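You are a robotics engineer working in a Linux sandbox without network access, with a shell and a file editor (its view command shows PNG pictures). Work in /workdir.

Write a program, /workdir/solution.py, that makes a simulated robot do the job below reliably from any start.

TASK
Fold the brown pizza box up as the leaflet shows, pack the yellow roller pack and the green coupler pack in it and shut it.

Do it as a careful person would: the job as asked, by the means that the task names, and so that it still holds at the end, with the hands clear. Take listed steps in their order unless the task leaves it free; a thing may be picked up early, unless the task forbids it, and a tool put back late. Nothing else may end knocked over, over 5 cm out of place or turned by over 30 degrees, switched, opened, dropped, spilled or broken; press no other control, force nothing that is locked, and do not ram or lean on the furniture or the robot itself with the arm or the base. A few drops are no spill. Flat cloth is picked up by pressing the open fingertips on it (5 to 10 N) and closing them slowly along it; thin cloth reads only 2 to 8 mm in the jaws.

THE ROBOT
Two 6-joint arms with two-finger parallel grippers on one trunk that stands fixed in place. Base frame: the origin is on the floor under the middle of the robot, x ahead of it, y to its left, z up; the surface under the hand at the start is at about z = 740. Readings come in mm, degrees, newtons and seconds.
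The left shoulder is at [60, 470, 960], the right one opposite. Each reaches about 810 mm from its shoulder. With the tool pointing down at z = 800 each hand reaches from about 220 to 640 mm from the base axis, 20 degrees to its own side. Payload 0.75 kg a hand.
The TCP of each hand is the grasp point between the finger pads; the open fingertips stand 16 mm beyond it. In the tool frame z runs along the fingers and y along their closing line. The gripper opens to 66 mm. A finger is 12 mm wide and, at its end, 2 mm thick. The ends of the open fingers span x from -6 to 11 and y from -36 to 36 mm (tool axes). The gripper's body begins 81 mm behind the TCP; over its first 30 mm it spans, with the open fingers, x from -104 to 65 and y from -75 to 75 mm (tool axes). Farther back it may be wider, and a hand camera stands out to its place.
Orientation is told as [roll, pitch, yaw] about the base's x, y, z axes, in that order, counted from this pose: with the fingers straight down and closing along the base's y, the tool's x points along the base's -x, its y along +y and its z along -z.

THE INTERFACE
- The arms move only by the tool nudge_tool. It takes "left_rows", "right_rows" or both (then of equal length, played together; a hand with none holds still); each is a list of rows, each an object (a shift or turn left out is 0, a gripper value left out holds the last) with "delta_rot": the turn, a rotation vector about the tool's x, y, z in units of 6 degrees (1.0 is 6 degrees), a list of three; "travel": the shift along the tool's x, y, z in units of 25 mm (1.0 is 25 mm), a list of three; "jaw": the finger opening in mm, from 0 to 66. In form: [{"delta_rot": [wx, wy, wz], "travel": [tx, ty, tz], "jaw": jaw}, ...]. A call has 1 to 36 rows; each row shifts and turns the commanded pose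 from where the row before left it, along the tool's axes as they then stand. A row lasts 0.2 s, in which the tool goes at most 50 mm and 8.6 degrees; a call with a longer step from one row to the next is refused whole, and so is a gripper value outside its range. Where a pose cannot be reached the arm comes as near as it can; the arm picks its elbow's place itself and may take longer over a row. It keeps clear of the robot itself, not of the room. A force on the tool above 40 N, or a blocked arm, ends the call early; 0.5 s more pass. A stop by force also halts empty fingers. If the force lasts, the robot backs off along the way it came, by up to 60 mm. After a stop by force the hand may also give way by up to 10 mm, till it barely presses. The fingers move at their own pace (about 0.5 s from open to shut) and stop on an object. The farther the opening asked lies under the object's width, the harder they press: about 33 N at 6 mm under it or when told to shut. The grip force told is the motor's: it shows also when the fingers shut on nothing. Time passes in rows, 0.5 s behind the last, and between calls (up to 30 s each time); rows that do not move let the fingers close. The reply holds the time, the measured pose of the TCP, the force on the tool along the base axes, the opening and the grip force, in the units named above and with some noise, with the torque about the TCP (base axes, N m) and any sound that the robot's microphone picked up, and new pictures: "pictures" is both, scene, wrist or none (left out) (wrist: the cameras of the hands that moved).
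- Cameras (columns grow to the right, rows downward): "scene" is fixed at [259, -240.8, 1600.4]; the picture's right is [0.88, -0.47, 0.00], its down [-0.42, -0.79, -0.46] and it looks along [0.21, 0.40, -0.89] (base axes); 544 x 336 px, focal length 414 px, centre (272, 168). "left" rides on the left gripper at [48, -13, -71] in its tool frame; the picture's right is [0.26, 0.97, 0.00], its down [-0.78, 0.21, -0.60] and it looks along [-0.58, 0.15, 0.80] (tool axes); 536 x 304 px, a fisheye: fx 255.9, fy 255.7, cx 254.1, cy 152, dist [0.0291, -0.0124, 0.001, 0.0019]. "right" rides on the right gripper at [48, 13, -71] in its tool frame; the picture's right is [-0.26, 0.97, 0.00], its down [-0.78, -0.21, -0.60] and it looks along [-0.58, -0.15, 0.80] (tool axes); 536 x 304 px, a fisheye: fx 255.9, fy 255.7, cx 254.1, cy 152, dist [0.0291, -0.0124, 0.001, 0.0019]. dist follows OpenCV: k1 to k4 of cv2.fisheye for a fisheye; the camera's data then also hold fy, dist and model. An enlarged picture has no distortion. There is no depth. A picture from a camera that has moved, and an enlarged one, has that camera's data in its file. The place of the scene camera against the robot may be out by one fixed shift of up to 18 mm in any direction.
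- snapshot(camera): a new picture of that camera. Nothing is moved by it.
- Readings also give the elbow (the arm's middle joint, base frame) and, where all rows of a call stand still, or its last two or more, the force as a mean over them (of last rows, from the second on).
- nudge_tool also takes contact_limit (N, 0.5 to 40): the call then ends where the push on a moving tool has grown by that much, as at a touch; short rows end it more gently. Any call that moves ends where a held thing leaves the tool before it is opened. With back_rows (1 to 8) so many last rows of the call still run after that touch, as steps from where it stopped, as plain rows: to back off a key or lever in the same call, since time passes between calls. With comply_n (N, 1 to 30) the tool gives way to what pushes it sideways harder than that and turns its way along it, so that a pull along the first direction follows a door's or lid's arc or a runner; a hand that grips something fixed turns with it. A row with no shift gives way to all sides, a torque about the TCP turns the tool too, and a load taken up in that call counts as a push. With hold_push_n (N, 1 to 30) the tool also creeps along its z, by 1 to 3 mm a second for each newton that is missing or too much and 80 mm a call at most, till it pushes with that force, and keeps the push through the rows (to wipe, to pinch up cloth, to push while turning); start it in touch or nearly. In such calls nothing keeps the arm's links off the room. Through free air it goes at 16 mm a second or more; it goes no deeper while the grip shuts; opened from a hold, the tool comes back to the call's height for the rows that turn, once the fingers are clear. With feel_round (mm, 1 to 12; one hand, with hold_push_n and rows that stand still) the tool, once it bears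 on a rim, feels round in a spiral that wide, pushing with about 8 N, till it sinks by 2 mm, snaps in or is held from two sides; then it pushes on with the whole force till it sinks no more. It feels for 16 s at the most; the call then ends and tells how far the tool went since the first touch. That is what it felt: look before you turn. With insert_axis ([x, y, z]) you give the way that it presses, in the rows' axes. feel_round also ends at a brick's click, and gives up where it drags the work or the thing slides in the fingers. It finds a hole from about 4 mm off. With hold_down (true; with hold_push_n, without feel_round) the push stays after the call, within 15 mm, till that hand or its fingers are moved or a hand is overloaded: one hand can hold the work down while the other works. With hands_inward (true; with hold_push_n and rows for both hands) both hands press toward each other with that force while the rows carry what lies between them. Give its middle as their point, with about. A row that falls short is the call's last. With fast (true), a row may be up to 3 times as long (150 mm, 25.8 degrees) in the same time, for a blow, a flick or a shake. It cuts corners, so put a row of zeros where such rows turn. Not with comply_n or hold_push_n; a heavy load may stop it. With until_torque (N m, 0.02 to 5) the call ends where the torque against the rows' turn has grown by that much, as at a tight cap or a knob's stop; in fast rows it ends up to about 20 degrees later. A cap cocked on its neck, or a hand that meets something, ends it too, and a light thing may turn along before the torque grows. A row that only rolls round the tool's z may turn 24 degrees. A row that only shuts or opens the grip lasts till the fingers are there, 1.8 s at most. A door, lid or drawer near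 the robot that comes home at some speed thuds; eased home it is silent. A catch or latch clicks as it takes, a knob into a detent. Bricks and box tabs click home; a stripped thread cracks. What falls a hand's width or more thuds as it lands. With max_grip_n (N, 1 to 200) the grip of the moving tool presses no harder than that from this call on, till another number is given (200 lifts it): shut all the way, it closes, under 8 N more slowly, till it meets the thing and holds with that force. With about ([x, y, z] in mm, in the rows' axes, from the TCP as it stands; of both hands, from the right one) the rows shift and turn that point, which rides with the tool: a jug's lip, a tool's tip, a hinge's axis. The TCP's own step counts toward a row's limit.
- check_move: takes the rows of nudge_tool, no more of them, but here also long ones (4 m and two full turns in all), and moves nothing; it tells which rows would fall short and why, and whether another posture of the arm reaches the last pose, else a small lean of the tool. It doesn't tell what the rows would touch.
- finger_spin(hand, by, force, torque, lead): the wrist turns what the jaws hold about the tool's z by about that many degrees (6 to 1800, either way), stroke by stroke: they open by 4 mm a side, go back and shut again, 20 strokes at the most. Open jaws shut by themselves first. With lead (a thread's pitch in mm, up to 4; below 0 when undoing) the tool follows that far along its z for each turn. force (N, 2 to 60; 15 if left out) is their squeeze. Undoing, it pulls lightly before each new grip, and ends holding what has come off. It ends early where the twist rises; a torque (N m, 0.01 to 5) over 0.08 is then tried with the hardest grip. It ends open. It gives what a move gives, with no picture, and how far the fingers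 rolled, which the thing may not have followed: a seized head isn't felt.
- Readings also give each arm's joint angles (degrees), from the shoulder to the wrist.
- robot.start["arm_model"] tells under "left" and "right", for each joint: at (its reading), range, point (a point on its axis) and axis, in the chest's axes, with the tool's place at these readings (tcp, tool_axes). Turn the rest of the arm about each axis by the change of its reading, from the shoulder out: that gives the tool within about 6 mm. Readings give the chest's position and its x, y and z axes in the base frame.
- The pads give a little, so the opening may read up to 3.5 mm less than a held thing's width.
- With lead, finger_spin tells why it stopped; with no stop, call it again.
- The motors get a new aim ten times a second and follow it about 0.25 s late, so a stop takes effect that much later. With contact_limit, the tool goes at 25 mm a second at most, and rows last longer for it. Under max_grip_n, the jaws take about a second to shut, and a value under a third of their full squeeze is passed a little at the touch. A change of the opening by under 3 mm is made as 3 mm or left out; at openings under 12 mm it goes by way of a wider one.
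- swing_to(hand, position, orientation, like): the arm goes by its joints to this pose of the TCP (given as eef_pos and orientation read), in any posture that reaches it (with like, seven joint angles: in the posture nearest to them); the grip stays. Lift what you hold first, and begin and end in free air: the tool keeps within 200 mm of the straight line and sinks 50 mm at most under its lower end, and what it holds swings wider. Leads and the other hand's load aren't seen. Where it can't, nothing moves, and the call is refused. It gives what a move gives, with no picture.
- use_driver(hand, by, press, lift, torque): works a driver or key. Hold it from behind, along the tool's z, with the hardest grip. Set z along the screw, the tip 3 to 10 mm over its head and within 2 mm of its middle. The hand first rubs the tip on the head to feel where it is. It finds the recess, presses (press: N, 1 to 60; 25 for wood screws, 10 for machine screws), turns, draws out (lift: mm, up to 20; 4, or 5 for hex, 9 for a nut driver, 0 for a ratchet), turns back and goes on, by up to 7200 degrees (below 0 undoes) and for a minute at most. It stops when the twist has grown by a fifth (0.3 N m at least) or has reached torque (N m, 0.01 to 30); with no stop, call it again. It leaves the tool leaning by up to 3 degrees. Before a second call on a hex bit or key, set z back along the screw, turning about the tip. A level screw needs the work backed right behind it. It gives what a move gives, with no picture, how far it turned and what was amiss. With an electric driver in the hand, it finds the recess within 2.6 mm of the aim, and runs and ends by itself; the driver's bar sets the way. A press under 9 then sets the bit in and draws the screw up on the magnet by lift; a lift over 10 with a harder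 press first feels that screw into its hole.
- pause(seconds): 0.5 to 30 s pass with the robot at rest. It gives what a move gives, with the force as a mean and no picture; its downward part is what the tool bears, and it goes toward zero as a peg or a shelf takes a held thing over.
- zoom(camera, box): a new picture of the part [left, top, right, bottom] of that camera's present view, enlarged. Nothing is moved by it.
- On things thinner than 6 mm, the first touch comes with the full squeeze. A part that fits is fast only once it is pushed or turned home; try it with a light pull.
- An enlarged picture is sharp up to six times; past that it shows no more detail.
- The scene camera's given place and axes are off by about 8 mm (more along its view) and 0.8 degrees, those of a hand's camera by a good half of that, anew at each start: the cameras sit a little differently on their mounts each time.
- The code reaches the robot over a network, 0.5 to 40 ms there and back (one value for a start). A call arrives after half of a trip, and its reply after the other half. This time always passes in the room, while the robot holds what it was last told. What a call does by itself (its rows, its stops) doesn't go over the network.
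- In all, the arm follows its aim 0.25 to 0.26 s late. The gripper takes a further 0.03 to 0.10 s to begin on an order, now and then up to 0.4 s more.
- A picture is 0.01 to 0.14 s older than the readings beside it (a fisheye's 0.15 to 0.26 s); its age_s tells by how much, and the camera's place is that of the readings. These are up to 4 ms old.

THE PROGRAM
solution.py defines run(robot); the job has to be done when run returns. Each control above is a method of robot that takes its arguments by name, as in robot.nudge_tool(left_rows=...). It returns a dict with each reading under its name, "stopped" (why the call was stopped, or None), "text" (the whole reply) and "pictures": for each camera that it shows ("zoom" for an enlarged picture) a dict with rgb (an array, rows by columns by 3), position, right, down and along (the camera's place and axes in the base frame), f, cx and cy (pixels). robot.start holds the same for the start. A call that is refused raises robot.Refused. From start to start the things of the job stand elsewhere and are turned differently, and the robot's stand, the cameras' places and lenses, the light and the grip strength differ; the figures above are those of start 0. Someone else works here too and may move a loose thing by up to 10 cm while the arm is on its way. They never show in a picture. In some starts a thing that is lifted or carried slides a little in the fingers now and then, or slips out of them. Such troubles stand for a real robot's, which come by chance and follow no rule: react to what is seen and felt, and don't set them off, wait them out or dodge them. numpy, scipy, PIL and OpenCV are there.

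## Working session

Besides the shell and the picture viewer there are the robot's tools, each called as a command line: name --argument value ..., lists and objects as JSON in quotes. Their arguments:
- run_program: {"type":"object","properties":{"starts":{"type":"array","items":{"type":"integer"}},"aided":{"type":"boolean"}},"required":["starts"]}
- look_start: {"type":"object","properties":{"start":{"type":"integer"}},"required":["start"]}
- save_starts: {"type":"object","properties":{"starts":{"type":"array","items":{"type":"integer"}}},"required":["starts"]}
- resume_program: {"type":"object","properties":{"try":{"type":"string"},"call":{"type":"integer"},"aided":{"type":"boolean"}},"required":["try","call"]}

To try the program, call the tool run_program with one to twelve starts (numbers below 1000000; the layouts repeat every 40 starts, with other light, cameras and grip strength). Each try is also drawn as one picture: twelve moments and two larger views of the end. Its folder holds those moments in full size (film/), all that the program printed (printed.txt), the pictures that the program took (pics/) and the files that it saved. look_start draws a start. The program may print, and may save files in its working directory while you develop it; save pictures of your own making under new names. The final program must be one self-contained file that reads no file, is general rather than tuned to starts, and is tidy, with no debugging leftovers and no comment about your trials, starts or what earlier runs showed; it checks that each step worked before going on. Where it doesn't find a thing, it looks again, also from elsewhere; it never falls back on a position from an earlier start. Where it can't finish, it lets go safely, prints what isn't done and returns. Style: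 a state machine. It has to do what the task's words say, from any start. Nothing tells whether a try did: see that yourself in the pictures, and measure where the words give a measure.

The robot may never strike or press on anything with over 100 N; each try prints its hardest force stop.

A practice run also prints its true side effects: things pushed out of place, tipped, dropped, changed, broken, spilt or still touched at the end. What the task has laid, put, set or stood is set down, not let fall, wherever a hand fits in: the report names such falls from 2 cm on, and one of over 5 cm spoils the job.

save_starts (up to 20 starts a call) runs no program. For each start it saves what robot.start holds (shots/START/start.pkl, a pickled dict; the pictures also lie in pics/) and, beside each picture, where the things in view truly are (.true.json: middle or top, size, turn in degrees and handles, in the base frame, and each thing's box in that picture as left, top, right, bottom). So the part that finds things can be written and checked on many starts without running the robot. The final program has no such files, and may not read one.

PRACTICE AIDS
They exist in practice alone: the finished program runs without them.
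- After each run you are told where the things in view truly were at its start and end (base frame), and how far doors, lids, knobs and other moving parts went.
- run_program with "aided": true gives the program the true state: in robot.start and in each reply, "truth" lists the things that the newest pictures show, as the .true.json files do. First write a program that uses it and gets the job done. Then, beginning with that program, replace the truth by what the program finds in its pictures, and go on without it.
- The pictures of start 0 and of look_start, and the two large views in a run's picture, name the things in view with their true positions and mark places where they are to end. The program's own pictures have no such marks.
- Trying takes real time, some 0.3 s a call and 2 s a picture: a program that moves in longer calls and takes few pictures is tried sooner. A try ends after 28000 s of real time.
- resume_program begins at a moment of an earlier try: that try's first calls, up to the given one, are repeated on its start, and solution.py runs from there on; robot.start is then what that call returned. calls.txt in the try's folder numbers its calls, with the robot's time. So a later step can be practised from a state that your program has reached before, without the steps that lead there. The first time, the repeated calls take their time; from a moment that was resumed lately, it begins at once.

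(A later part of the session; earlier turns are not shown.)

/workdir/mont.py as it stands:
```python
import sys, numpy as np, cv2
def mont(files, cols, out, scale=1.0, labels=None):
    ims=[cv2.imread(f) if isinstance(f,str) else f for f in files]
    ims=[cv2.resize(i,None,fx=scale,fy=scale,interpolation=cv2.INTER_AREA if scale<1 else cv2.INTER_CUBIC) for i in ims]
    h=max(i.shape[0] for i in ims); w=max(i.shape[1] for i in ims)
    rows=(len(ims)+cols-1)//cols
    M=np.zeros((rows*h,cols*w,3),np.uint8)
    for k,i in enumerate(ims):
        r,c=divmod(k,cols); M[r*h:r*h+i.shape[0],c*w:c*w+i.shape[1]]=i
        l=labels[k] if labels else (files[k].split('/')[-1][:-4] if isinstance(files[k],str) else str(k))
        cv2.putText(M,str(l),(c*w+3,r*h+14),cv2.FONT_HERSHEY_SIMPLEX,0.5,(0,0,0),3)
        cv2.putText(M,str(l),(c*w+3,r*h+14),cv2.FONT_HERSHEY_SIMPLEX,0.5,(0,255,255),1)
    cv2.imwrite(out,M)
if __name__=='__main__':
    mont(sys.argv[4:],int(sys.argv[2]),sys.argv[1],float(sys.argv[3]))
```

resume_program --try "023_start6" --call 74 --aided true

```text
start 6: the program ran to its end; ended at 318 s after 246 calls; force stops 0; side effects: spares box is still touched; picture: runs/026_start6/film.png
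truly, at the start (base frame, mm): brown pizza box middle [380.0, 126.0, 741.0], turned -5.0 degrees; yellow roller pack middle [556.0, -203.0, 757.0], turned 99.0 degrees; brown pizza box inside top [381.0, 128.0, 743.0], turned -5.0 degrees; green coupler pack middle [447.0, -221.0, 757.0], turned 99.0 degrees; brown pizza box back wall middle [390.0, 234.0, 741.0], turned to -0.0 degrees (shut 90.0, open 0.0); brown pizza box left back ear middle [272.0, 244.0, 741.0], turned to 0.0 degrees (shut 90.0, open 0.0); brown pizza box left side middle [263.0, 136.0, 741.0], turned to -0.0 degrees (shut 90.0, open 0.0); brown pizza box right back ear middle [507.0, 224.0, 741.0], turned to 0.0 degrees (shut 90.0, open 0.0); brown pizza box right side middle [498.0, 117.0, 741.0], turned to 0.0 degrees (shut 90.0, open 0.0); brown pizza box lid middle [398.0, 337.0, 741.0], turned to 0.0 degrees (shut 90.0, open 0.0); brown pizza box front wall middle [371.0, 19.0, 741.0], turned to -0.0 degrees (shut 90.0, open 0.0); brown pizza box left lid wing middle [291.0, 349.0, 741.0], turned to 0.0 degrees (shut 90.0, open 0.0); brown pizza box left front ear middle [254.0, 29.0, 741.0], turned to -0.0 degrees (shut 90.0, open 0.0); brown pizza box right lid wing middle [506.0, 331.0, 741.0], turned to 0.0 degrees (shut 90.0, open 0.0); brown pizza box wall top middle [369.0, -11.0, 741.0], turned to -0.0 degrees (shut 90.0, open 0.0); brown pizza box right front ear middle [489.0, 9.0, 741.0], turned to -0.0 degrees (shut 90.0, open 0.0)
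truly, at the end (base frame, mm): brown pizza box middle [384.0, 140.0, 741.0], turned 10.0 degrees; yellow roller pack middle [556.0, -203.0, 757.0], turned 99.0 degrees; brown pizza box inside top [384.0, 142.0, 743.0], turned 10.0 degrees; green coupler pack middle [447.0, -221.0, 757.0], turned 99.0 degrees; brown pizza box front wall middle [402.0, 33.0, 742.0], turned to 0.1 degrees (shut 90.0, open 0.0); brown pizza box left side middle [267.0, 120.0, 742.0], turned to 1.1 degrees (shut 90.0, open 0.0); brown pizza box right lid wing middle [453.0, 370.0, 742.0], turned to 0.0 degrees (shut 90.0, open 0.0); brown pizza box wall top middle [408.0, 4.0, 742.0], turned to -0.0 degrees (shut 90.0, open 0.0); brown pizza box left front ear middle [286.0, 14.0, 742.0], turned to 0.0 degrees (shut 90.0, open 0.0); brown pizza box inner wall middle [413.0, -25.0, 742.0], turned to -0.0 degrees (shut 90.0, open 0.0); brown pizza box right back ear middle [481.0, 266.0, 746.0], turned to 0.0 degrees (shut 90.0, open 0.0); brown pizza box back wall middle [365.0, 247.0, 742.0], turned to 0.0 degrees (shut 90.0, open 0.0); brown pizza box right side middle [500.0, 160.0, 746.0], turned to 10.1 degrees (shut 90.0, open 0.0); brown pizza box right front ear middle [518.0, 54.0, 746.0], turned to 0.0 degrees (shut 90.0, open 0.0); brown pizza box lid middle [347.0, 348.0, 742.0], turned to -0.0 degrees (shut 90.0, open 0.0); brown pizza box left back ear middle [249.0, 226.0, 742.0], turned to -0.0 degrees (shut 90.0, open 0.0)
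truly, parts that move: brown pizza box back wall turns from 90 (shut) to 0 (open) degrees: -0 at the start, -0 to 0.1 on the way, 0 at the end; brown pizza box left back ear turns from 90 (shut) to 0 (open) degrees: 0 at the start, 0 to 0.1 on the way, -0 at the end; brown pizza box left side turns from 90 (shut) to 0 (open) degrees: -0 at the start, -0 to 3.3 on the way, 1.1 at the end; brown pizza box right back ear turns from 90 (shut) to 0 (open) degrees: 0 at the start, 0 to 0 on the way, 0 at the end; brown pizza box right side turns from 90 (shut) to 0 (open) degrees: 0 at the start, 0 to 31.4 on the way, 10.1 at the end; brown pizza box lid turns from 90 (shut) to 0 (open) degrees: 0 at the start, -0.1 to 0 on the way, -0 at the end; brown pizza box front wall turns from 90 (shut) to 0 (open) degrees: -0 at the start, -0 to 0.1 on the way, 0.1 at the end; brown pizza box left lid wing turns from 90 (shut) to 0 (open) degrees: 0 at the start, 0 to 0 on the way, 0 at the end
```

```bash
cd /workdir; cat $(ls -d runs/* | tail -1)/log.txt
```

```text
a far wall N 3 G 4 P 6 roll -8.0 rock -25 box [401.1 125.6  -2.3]
    down:(57.6,0.3,-0.5,g65)th=0.0 edge:(54.3,-1.3,-0.1,g45)th=0.0 rock0.33:(50.6,-5.9,-1.9,g46)th=1.7 rock0.66:(50.4,-6.2,-2.0,g45)th=3.4 rock1:(49.7,-6.4,-2.4,g45)th=4.7 yaw:(49.0,-6.6,-0.3,g42)th=4.5 5:(46.2,-7.6,0.3,g39)th=10.0 9:(46.1,-7.7,2.5,g39)th=12.3 13:(45.4,-8.8,5.5,g39)th=14.6 17:(44.4,-8.9,9.2,g39)th=18.5 21:(43.5,-8.9,13.3,g39)th=23.1 25:(39.8,-8.9,19.6,g34)th=31.4 off:(64.9,0.3,30.8,g66)th=10.1 far wall=10
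c near wall N 3 G 4 P 6 roll -8.0 rock 25 box [396.7 127.2   0.1]
    down:(59.3,3.9,-4.7,g66)th=0.0 edge:(54.7,4.7,-4.1,g53)th=0.0 rock0.33:(55.3,5.6,-5.0,g51)th=0.0 rock0.66:(54.7,5.1,-3.1,g50)th=0.0 rock1:(53.3,3.8,-1.4,g50)th=0.0 yaw:(55.1,5.0,-3.4,g50)th=0.0 5:(53.0,4.1,1.8,g51)th=3.2 9:(21.2,3.8,14.6,g6)th=0.5 13:(19.1,4.7,17.8,g0)th=0.5 17:(18.2,3.7,22.3,g0)th=0.5 21:(17.3,3.4,25.6,g0)th=0.5 25:(15.4,3.0,30.5,g0)th=0.5 29:(13.8,3.0,34.4,g0)th=0.5 33:(10.6,3.1,40.2,g0)th=0.5 37:(8.3,2.1,45.3,g0)th=0.5 41:(6.4,1.8,48.0,g0)th=0.5 off:(60.9,1.0,47.7,g66)th=0.5 far wall=10
d near wall N 3 G 4 P 6 roll -8.0 rock 25 box [397.1 126.8  -0.3]
    down:(57.8,0.1,-3.3,g66)th=0.5 edge:(55.9,1.8,-4.3,g52)th=0.0 rock0.33:(55.9,3.1,-4.9,g48)th=0.0 rock0.66:(55.7,2.7,-2.9,g47)th=-0.0 rock1:(53.9,1.7,-0.8,g47)th=-0.0 yaw:(56.1,2.5,-2.1,g47)th=0.0 5:(21.8,2.4,11.6,g2)th=1.2 9:(20.5,2.3,15.4,g0)th=1.2 13:(19.9,2.4,20.5,g0)th=1.2 17:(19.3,1.7,22.7,g0)th=1.2 21:(18.2,1.9,27.8,g0)th=1.2 25:(16.5,1.3,31.6,g0)th=1.2 29:(14.4,1.2,36.7,g0)th=1.2 33:(12.1,1.3,40.0,g0)th=1.2 37:(10.1,0.8,44.6,g0)th=1.2 41:(7.2,1.9,48.9,g0)th=1.2 off:(62.7,1.5,47.4,g66)th=1.2 far wall=10 near wall=1
e far wing N 3 G 4 P 6 roll -8.0 rock -25 box [397.3 126.6  -0.4]
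    down:(49.7,0.4,-1.2,g66)th=0.0 edge:(27.9,-11.2,0.5,g15)th=0.1 rock0.33:(12.6,-10.1,0.6,g1)th=-0.0 rock0.66:(9.9,-5.7,2.4,g0)th=-0.0 rock1:(10.5,-6.0,1.7,g0)th=-0.0 yaw:(9.1,-5.7,0.2,g0)th=-0.0 5:(9.4,2.1,7.8,g0)th=-0.0 9:(8.9,1.9,11.5,g0)th=-0.0 13:(9.4,2.1,15.4,g0)th=-0.0 17:(7.4,1.2,19.3,g0)th=-0.0 21:(7.0,1.1,24.5,g0)th=-0.0 25:(6.5,1.3,28.3,g0)th=-0.0 29:(4.7,1.4,32.9,g0)th=-0.0 33:(3.2,1.7,36.7,g0)th=-0.0 37:(1.3,1.8,40.5,g0)th=-0.0 41:(-1.7,1.6,44.1,g0)th=-0.0 off:(54.5,1.0,48.9,g66)th=-0.0 far wall=10 near wall=1
f far wing N 3 G 4 P 6 roll -8.0 rock -25 box [390.9 132.2   4.5]
    down:(47.9,-0.6,-0.8,g65)th=-0.0 edge:(32.6,-10.0,0.2,g19)th=0.2 rock0.33:(26.2,-12.6,-1.9,g19)th=-0.0 rock0.66:(25.8,-12.2,0.1,g18)th=-0.0 rock1:(25.4,-12.5,0.6,g17)th=-0.0 yaw:(21.2,-6.9,-0.5,g14)th=-0.0 5:(10.7,0.5,5.7,g1)th=0.0 9:(9.6,0.6,9.4,g1)th=0.0 13:(10.3,0.5,13.3,g1)th=0.0 17:(7.4,0.7,17.3,g1)th=0.0 21:(7.6,0.7,21.9,g1)th=0.0 25:(6.4,1.1,26.7,g1)th=0.0 29:(4.7,0.5,31.0,g1)th=0.0 33:(2.6,0.3,34.8,g1)th=0.0 37:(1.1,0.4,38.5,g1)th=0.0 41:(-1.7,0.4,43.5,g1)th=0.0 off:(55.2,0.2,45.8,g66)th=0.0 far wall=10 near wall=1
```

```bash
cd /workdir; R=runs/026_start6; python3 mont.py view/m.png 5 0.6 $R/a_01.png $R/a_02.png $R/a_04.png $R/a_05.png $R/a_06.png  $R/c_01.png $R/c_02.png $R/c_04.png $R/c_05.png $R/c_06.png
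```

```text
(no output)
```

View /workdir/view/m.png

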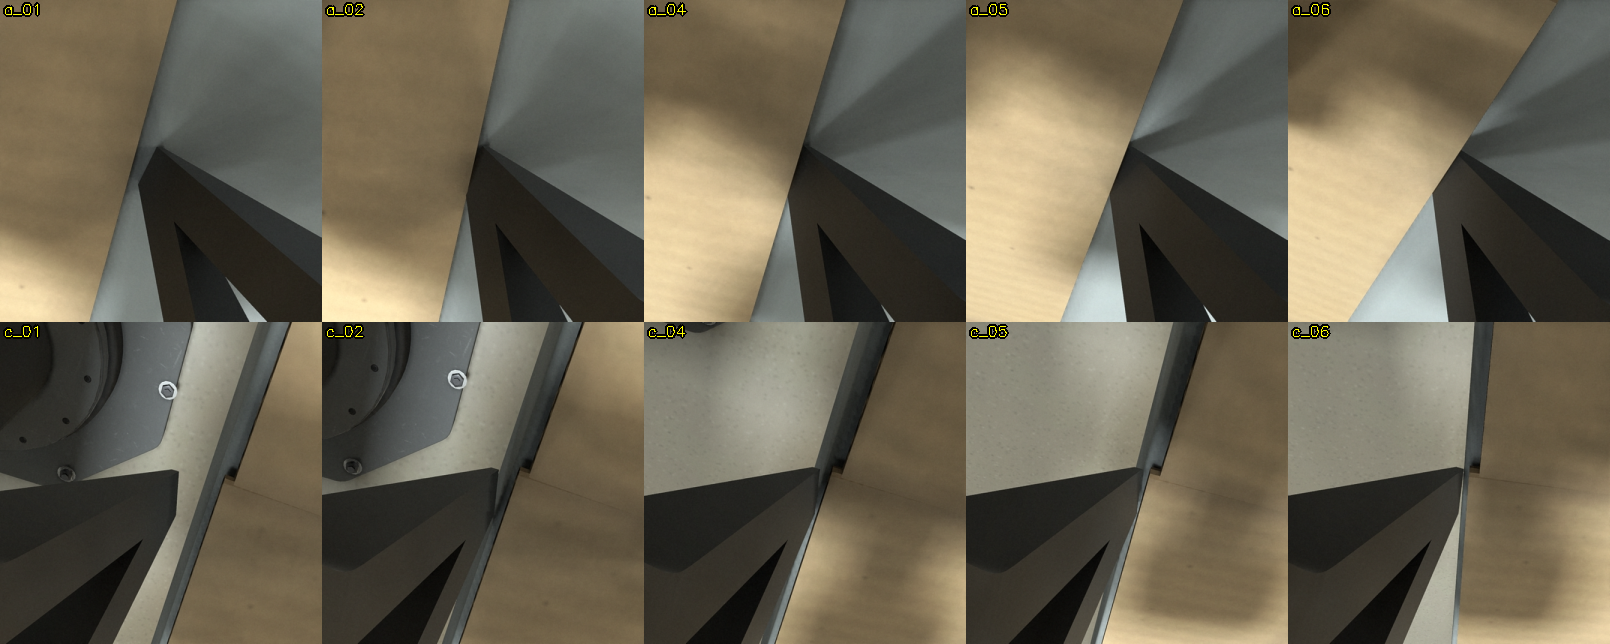

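```bash
cd /workdir; sed -n 75,231p src/d_see.py; ls runs/026_start6/film
```

```text
        low, high = np.percentile(values, [8, 92])
        for _ in range(4):
            split = (low + high) / 2
            low, high = np.median(values[values <= split]), np.median(values[values >= split])
        high = max(high, low + 0.2)
        rating = np.clip((colour - (low + high) / 2) / (0.3 * (high - low)), -1, 1)
        table = np.percentile(self.brightness[lit & near & (rating < 0)], 70)
        trust = np.clip((self.brightness / table - np.where(rating > 0, 0.12, 0.55)) / 0.15, 0, 1)
        coloured = self.rgb[..., 1] > 1.15 * self.rgb[..., 0] + 25
        self.evidence = (rating * trust * self.usable * ~coloured).astype(np.float32)
        dark = ((rating < 0) & (self.brightness < 0.4 * table)).astype(np.uint8)
        robot = cv2.dilate(cv2.morphologyEx(dark, cv2.MORPH_OPEN, np.ones((5, 5), np.uint8)), np.ones((7, 7), np.uint8))
        self.rim_usable = self.usable * (1 - robot)
        self.contrast = (high - low) * table

    def overlap(self, outlines, pose=None):
        return float(self.evidence.ravel() @ self.draw(outlines, pose).ravel())

    def find_rim(self, box, pose, reach):
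        """Match the box's visible rim samples with edges: their numbers, the edge pixels, normals and weights."""
        eye = pose[:3, 3]
        points, outward = box.rim(eye)
        along = np.cross(outward, box.panels()[RIM_OWNER, :3, 2])
        away = unit(np.cross(along, points - eye))
        steep = np.sum(away * outward, axis=1)
        behind = box.first_hit(eye, points + 3.5 * away * np.sign(steep)[:, None])
        clear = (box.first_hit(eye, points) > -2) & (behind > 12) & (abs(steep) > 0.15)
        numbers = np.flatnonzero(clear)
        if not len(numbers):
            return numbers, np.zeros((0, 2)), np.zeros((0, 2)), np.zeros(0)
        pixels, normals = self.normals(points[numbers], along[numbers], outward[numbers], pose)
        edges, fall = steepest_fall(self.warmth, pixels, normals, reach, self.rim_usable)
        found = fall > 0.08 * self.contrast
        weights = np.where(np.isinf(behind[numbers]), 1.0, 0.5)
        return numbers[found], edges[found], normals[found], weights[found]


def descend(score, spreads, rounds=3):
    """Maximise a score from zero by searching each value in turn, over ever finer grids."""
    values, active = np.zeros(len(spreads)), np.flatnonzero(spreads)
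    for fineness in 0.5 ** np.arange(rounds):
        for k in active:
            trials = [values + np.eye(len(values))[k] * step * spreads[k] * fineness
                      for step in (0, -0.4, 0.4, -0.8, 0.8, -1.2, 1.2, -1.8, 1.8, -2.4, 2.4)]
            values = max(trials, key=score)
    return values


def refine(box, spreads, views, start, reaches):
    """Fit the box and small twists of the cameras to the edges in the views.

    The unknowns are the box's values and six for each view; spreads and the views' doubts are their priors.
    Returns the unknowns, their information matrix and the share of the rim samples that fit.
    """
    prior = np.concatenate([spreads] + [view.doubt for view in views])
    active, count = np.flatnonzero(prior), len(spreads)

    def state(x):
        poses = [view.pose @ twist(x[count + 6 * k:count + 6 * k + 6]) for k, view in enumerate(views)]
        return Box(box.values + x[:count]), poses

    def misses(x, matches):
        moved, poses = state(x)
        return np.concatenate([np.sum((view.project(moved.rim(pose[:3, 3])[0][numbers], pose) - edges) * normals, 1)
                               for view, pose, (numbers, edges, normals, _) in zip(views, poses, matches)])

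    x = start.copy()
    for reach in reaches:
        moved, poses = state(x)
        matches = [view.find_rim(moved, pose, reach) for view, pose in zip(views, poses)]
        weights = np.concatenate([match[3] for match in matches])
        miss = misses(x, matches)
        slopes = np.array([(misses(x + np.eye(len(x))[k] * 0.01, matches) - miss) / 0.01 for k in active]).T
        step = np.zeros(len(active))
        for _ in range(4):
            trust = weights / (1 + ((miss + slopes @ step) / (reach / 4)) ** 2) / 0.7 ** 2
            information = (slopes.T * trust) @ slopes + np.diag(prior[active] ** -2.0)
            step = -np.linalg.solve(information, (slopes.T * trust) @ miss + x[active] / prior[active] ** 2)
        x[active] += step
    return x, information, int(np.sum(abs(miss + slopes @ step) < 0.8))


def locate_camera(view, box, search):
    """The pose of a view's camera against the flat blank, its information matrix and the edges that fit."""
    outlines = box.outlines()
    view.classify(view.draw(outlines))

    def score(turns):
        return view.overlap(outlines, view.pose @ twist(np.r_[0, 0, 0, turns]))

    span = np.linspace(-search, search, 11)
    coarse = max((np.array([a, b, 0.0]) for a in span for b in span), key=score)
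    turns = coarse + descend(lambda v: score(coarse + v), search * np.array([0.12, 0.12, 0.2]))
    fixed = np.zeros(len(box.values))
    x, information, fitting = refine(box, fixed, [view], np.r_[fixed, 0, 0, 0, turns], (14, 11, 8, 6, 4, 2.5, 2))
    return view.pose @ twist(x[-6:]), information, fitting


def finger_edges(gap):
    """The outlines of the fingers' ends as a hand camera sees them: points, directions along and outward."""
    rows = []
    for s in (-1, 1):
        y = s * (gap / 2 + 0.6)
        far, near = np.array([-0.333, s * 0.086, -1]), np.array([0.22, s * 0.377, -1])
        rows += [([TIP_X - TIP_HALF, y, TIP_Z] + d * far, far, (-1, -s, 0)) for d in np.arange(2, 40, 3)]
        rows += [([TIP_X + TIP_HALF, y, TIP_Z] + d * near, near, (1, 0.2 * s, 0.3)) for d in np.arange(2, 26, 2)]
        rows += [((TIP_X + x, y, TIP_Z), X, (0, -s, 0.3)) for x in np.linspace(-4, 4, 6)]
    return [np.array(column, float) for column in zip(*rows)]


def match_fingers(view, brightness, told, gap):
    """Find the open fingers in a hand camera that is told to sit at a pose in the tool frame.

    Returns the camera's twist from there, and a function that gives the misses in pixels for any twist.
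    """
    points, along, outward = finger_edges(gap)
    dark = -cv2.GaussianBlur(np.minimum(brightness, 110), (0, 0), 1.5)
    _, normals = view.normals(points, along, outward, told)
    shifts = np.mgrid[-16:16.1:1.5, -16:16.1:1.5, -20:20.1:2.5].reshape(3, -1).T
    pixels = view.project(points - shifts[:, None], told)
    score = (sample(dark, pixels - 3 * normals) - sample(dark, pixels + 3 * normals)).sum(axis=1)
    mount = np.r_[shifts[score.argmax()] @ told[:3, :3], 0, 0, 0]
    for reach in (5, 3, 2):
        pixels, normals = view.normals(points, along, outward, told @ twist(mount))
        edges, fall = steepest_fall(-brightness, pixels, normals, reach)

        def misses(v):
            return np.sum((view.project(points, told @ twist(v)) - edges) * normals, axis=1)[fall > 6]

        mount = least_squares(lambda v: np.r_[misses(v) / 0.3, v[:3] / 8, v[3:] / 0.4], mount, loss="cauchy").x
    return mount, misses


def hidden_by_fingers(brightness):
    """The pixels of a hand camera that are dark in every picture: the fingers and the lens's rim."""
    dark = (brightness < 0.5 * np.median(brightness[:80])).astype(np.uint8)
    dark = cv2.morphologyEx(dark, cv2.MORPH_CLOSE, np.ones((25, 25), np.uint8))
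    return cv2.dilate(dark, np.ones((7, 7), np.uint8)) > 0


def find_blank(view):
    """The place of the flat blank in a view of the whole table, by trying its shape everywhere."""
    cell, size = 5.0, 150
    view.classify()
    xs, ys = np.arange(-150, 1000, cell), np.arange(-600, 850, cell)
    plane = np.stack([*np.meshgrid(xs, ys), np.full((len(ys), len(xs)), TABLE + CARD)], axis=-1)
    seen = sample(view.evidence, view.project(plane))
    best = (-np.inf,)
    for yaw in np.arange(-60, 60.1, 2):
        shape = np.zeros((size, size), np.uint8)
        for outline in Box().placed(0, 0, yaw).outlines():
            cv2.fillPoly(shape, [np.round(outline[:, :2] / cell + size / 2).astype(np.int32)], 1)
        template = 3.0 * shape - 2.0 * cv2.dilate(shape, np.ones((9, 9), np.uint8))
        scores = cv2.matchTemplate(seen, template.astype(np.float32), cv2.TM_CCORR)
        _, score, _, (column, row) = cv2.minMaxLoc(scores)
        best = max(best, (score / abs(template).sum(), xs[column + size // 2], ys[row + size // 2], yaw))
    return Box().placed(*best[1:]), best[0]
00_127s.png
01_135s.png
02_152s.png
03_161s.png
04_184s.png
05_195s.png
06_219s.png
07_231s.png
08_258s.png
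09_272s.png
10_308s.png
11_318s.png
```

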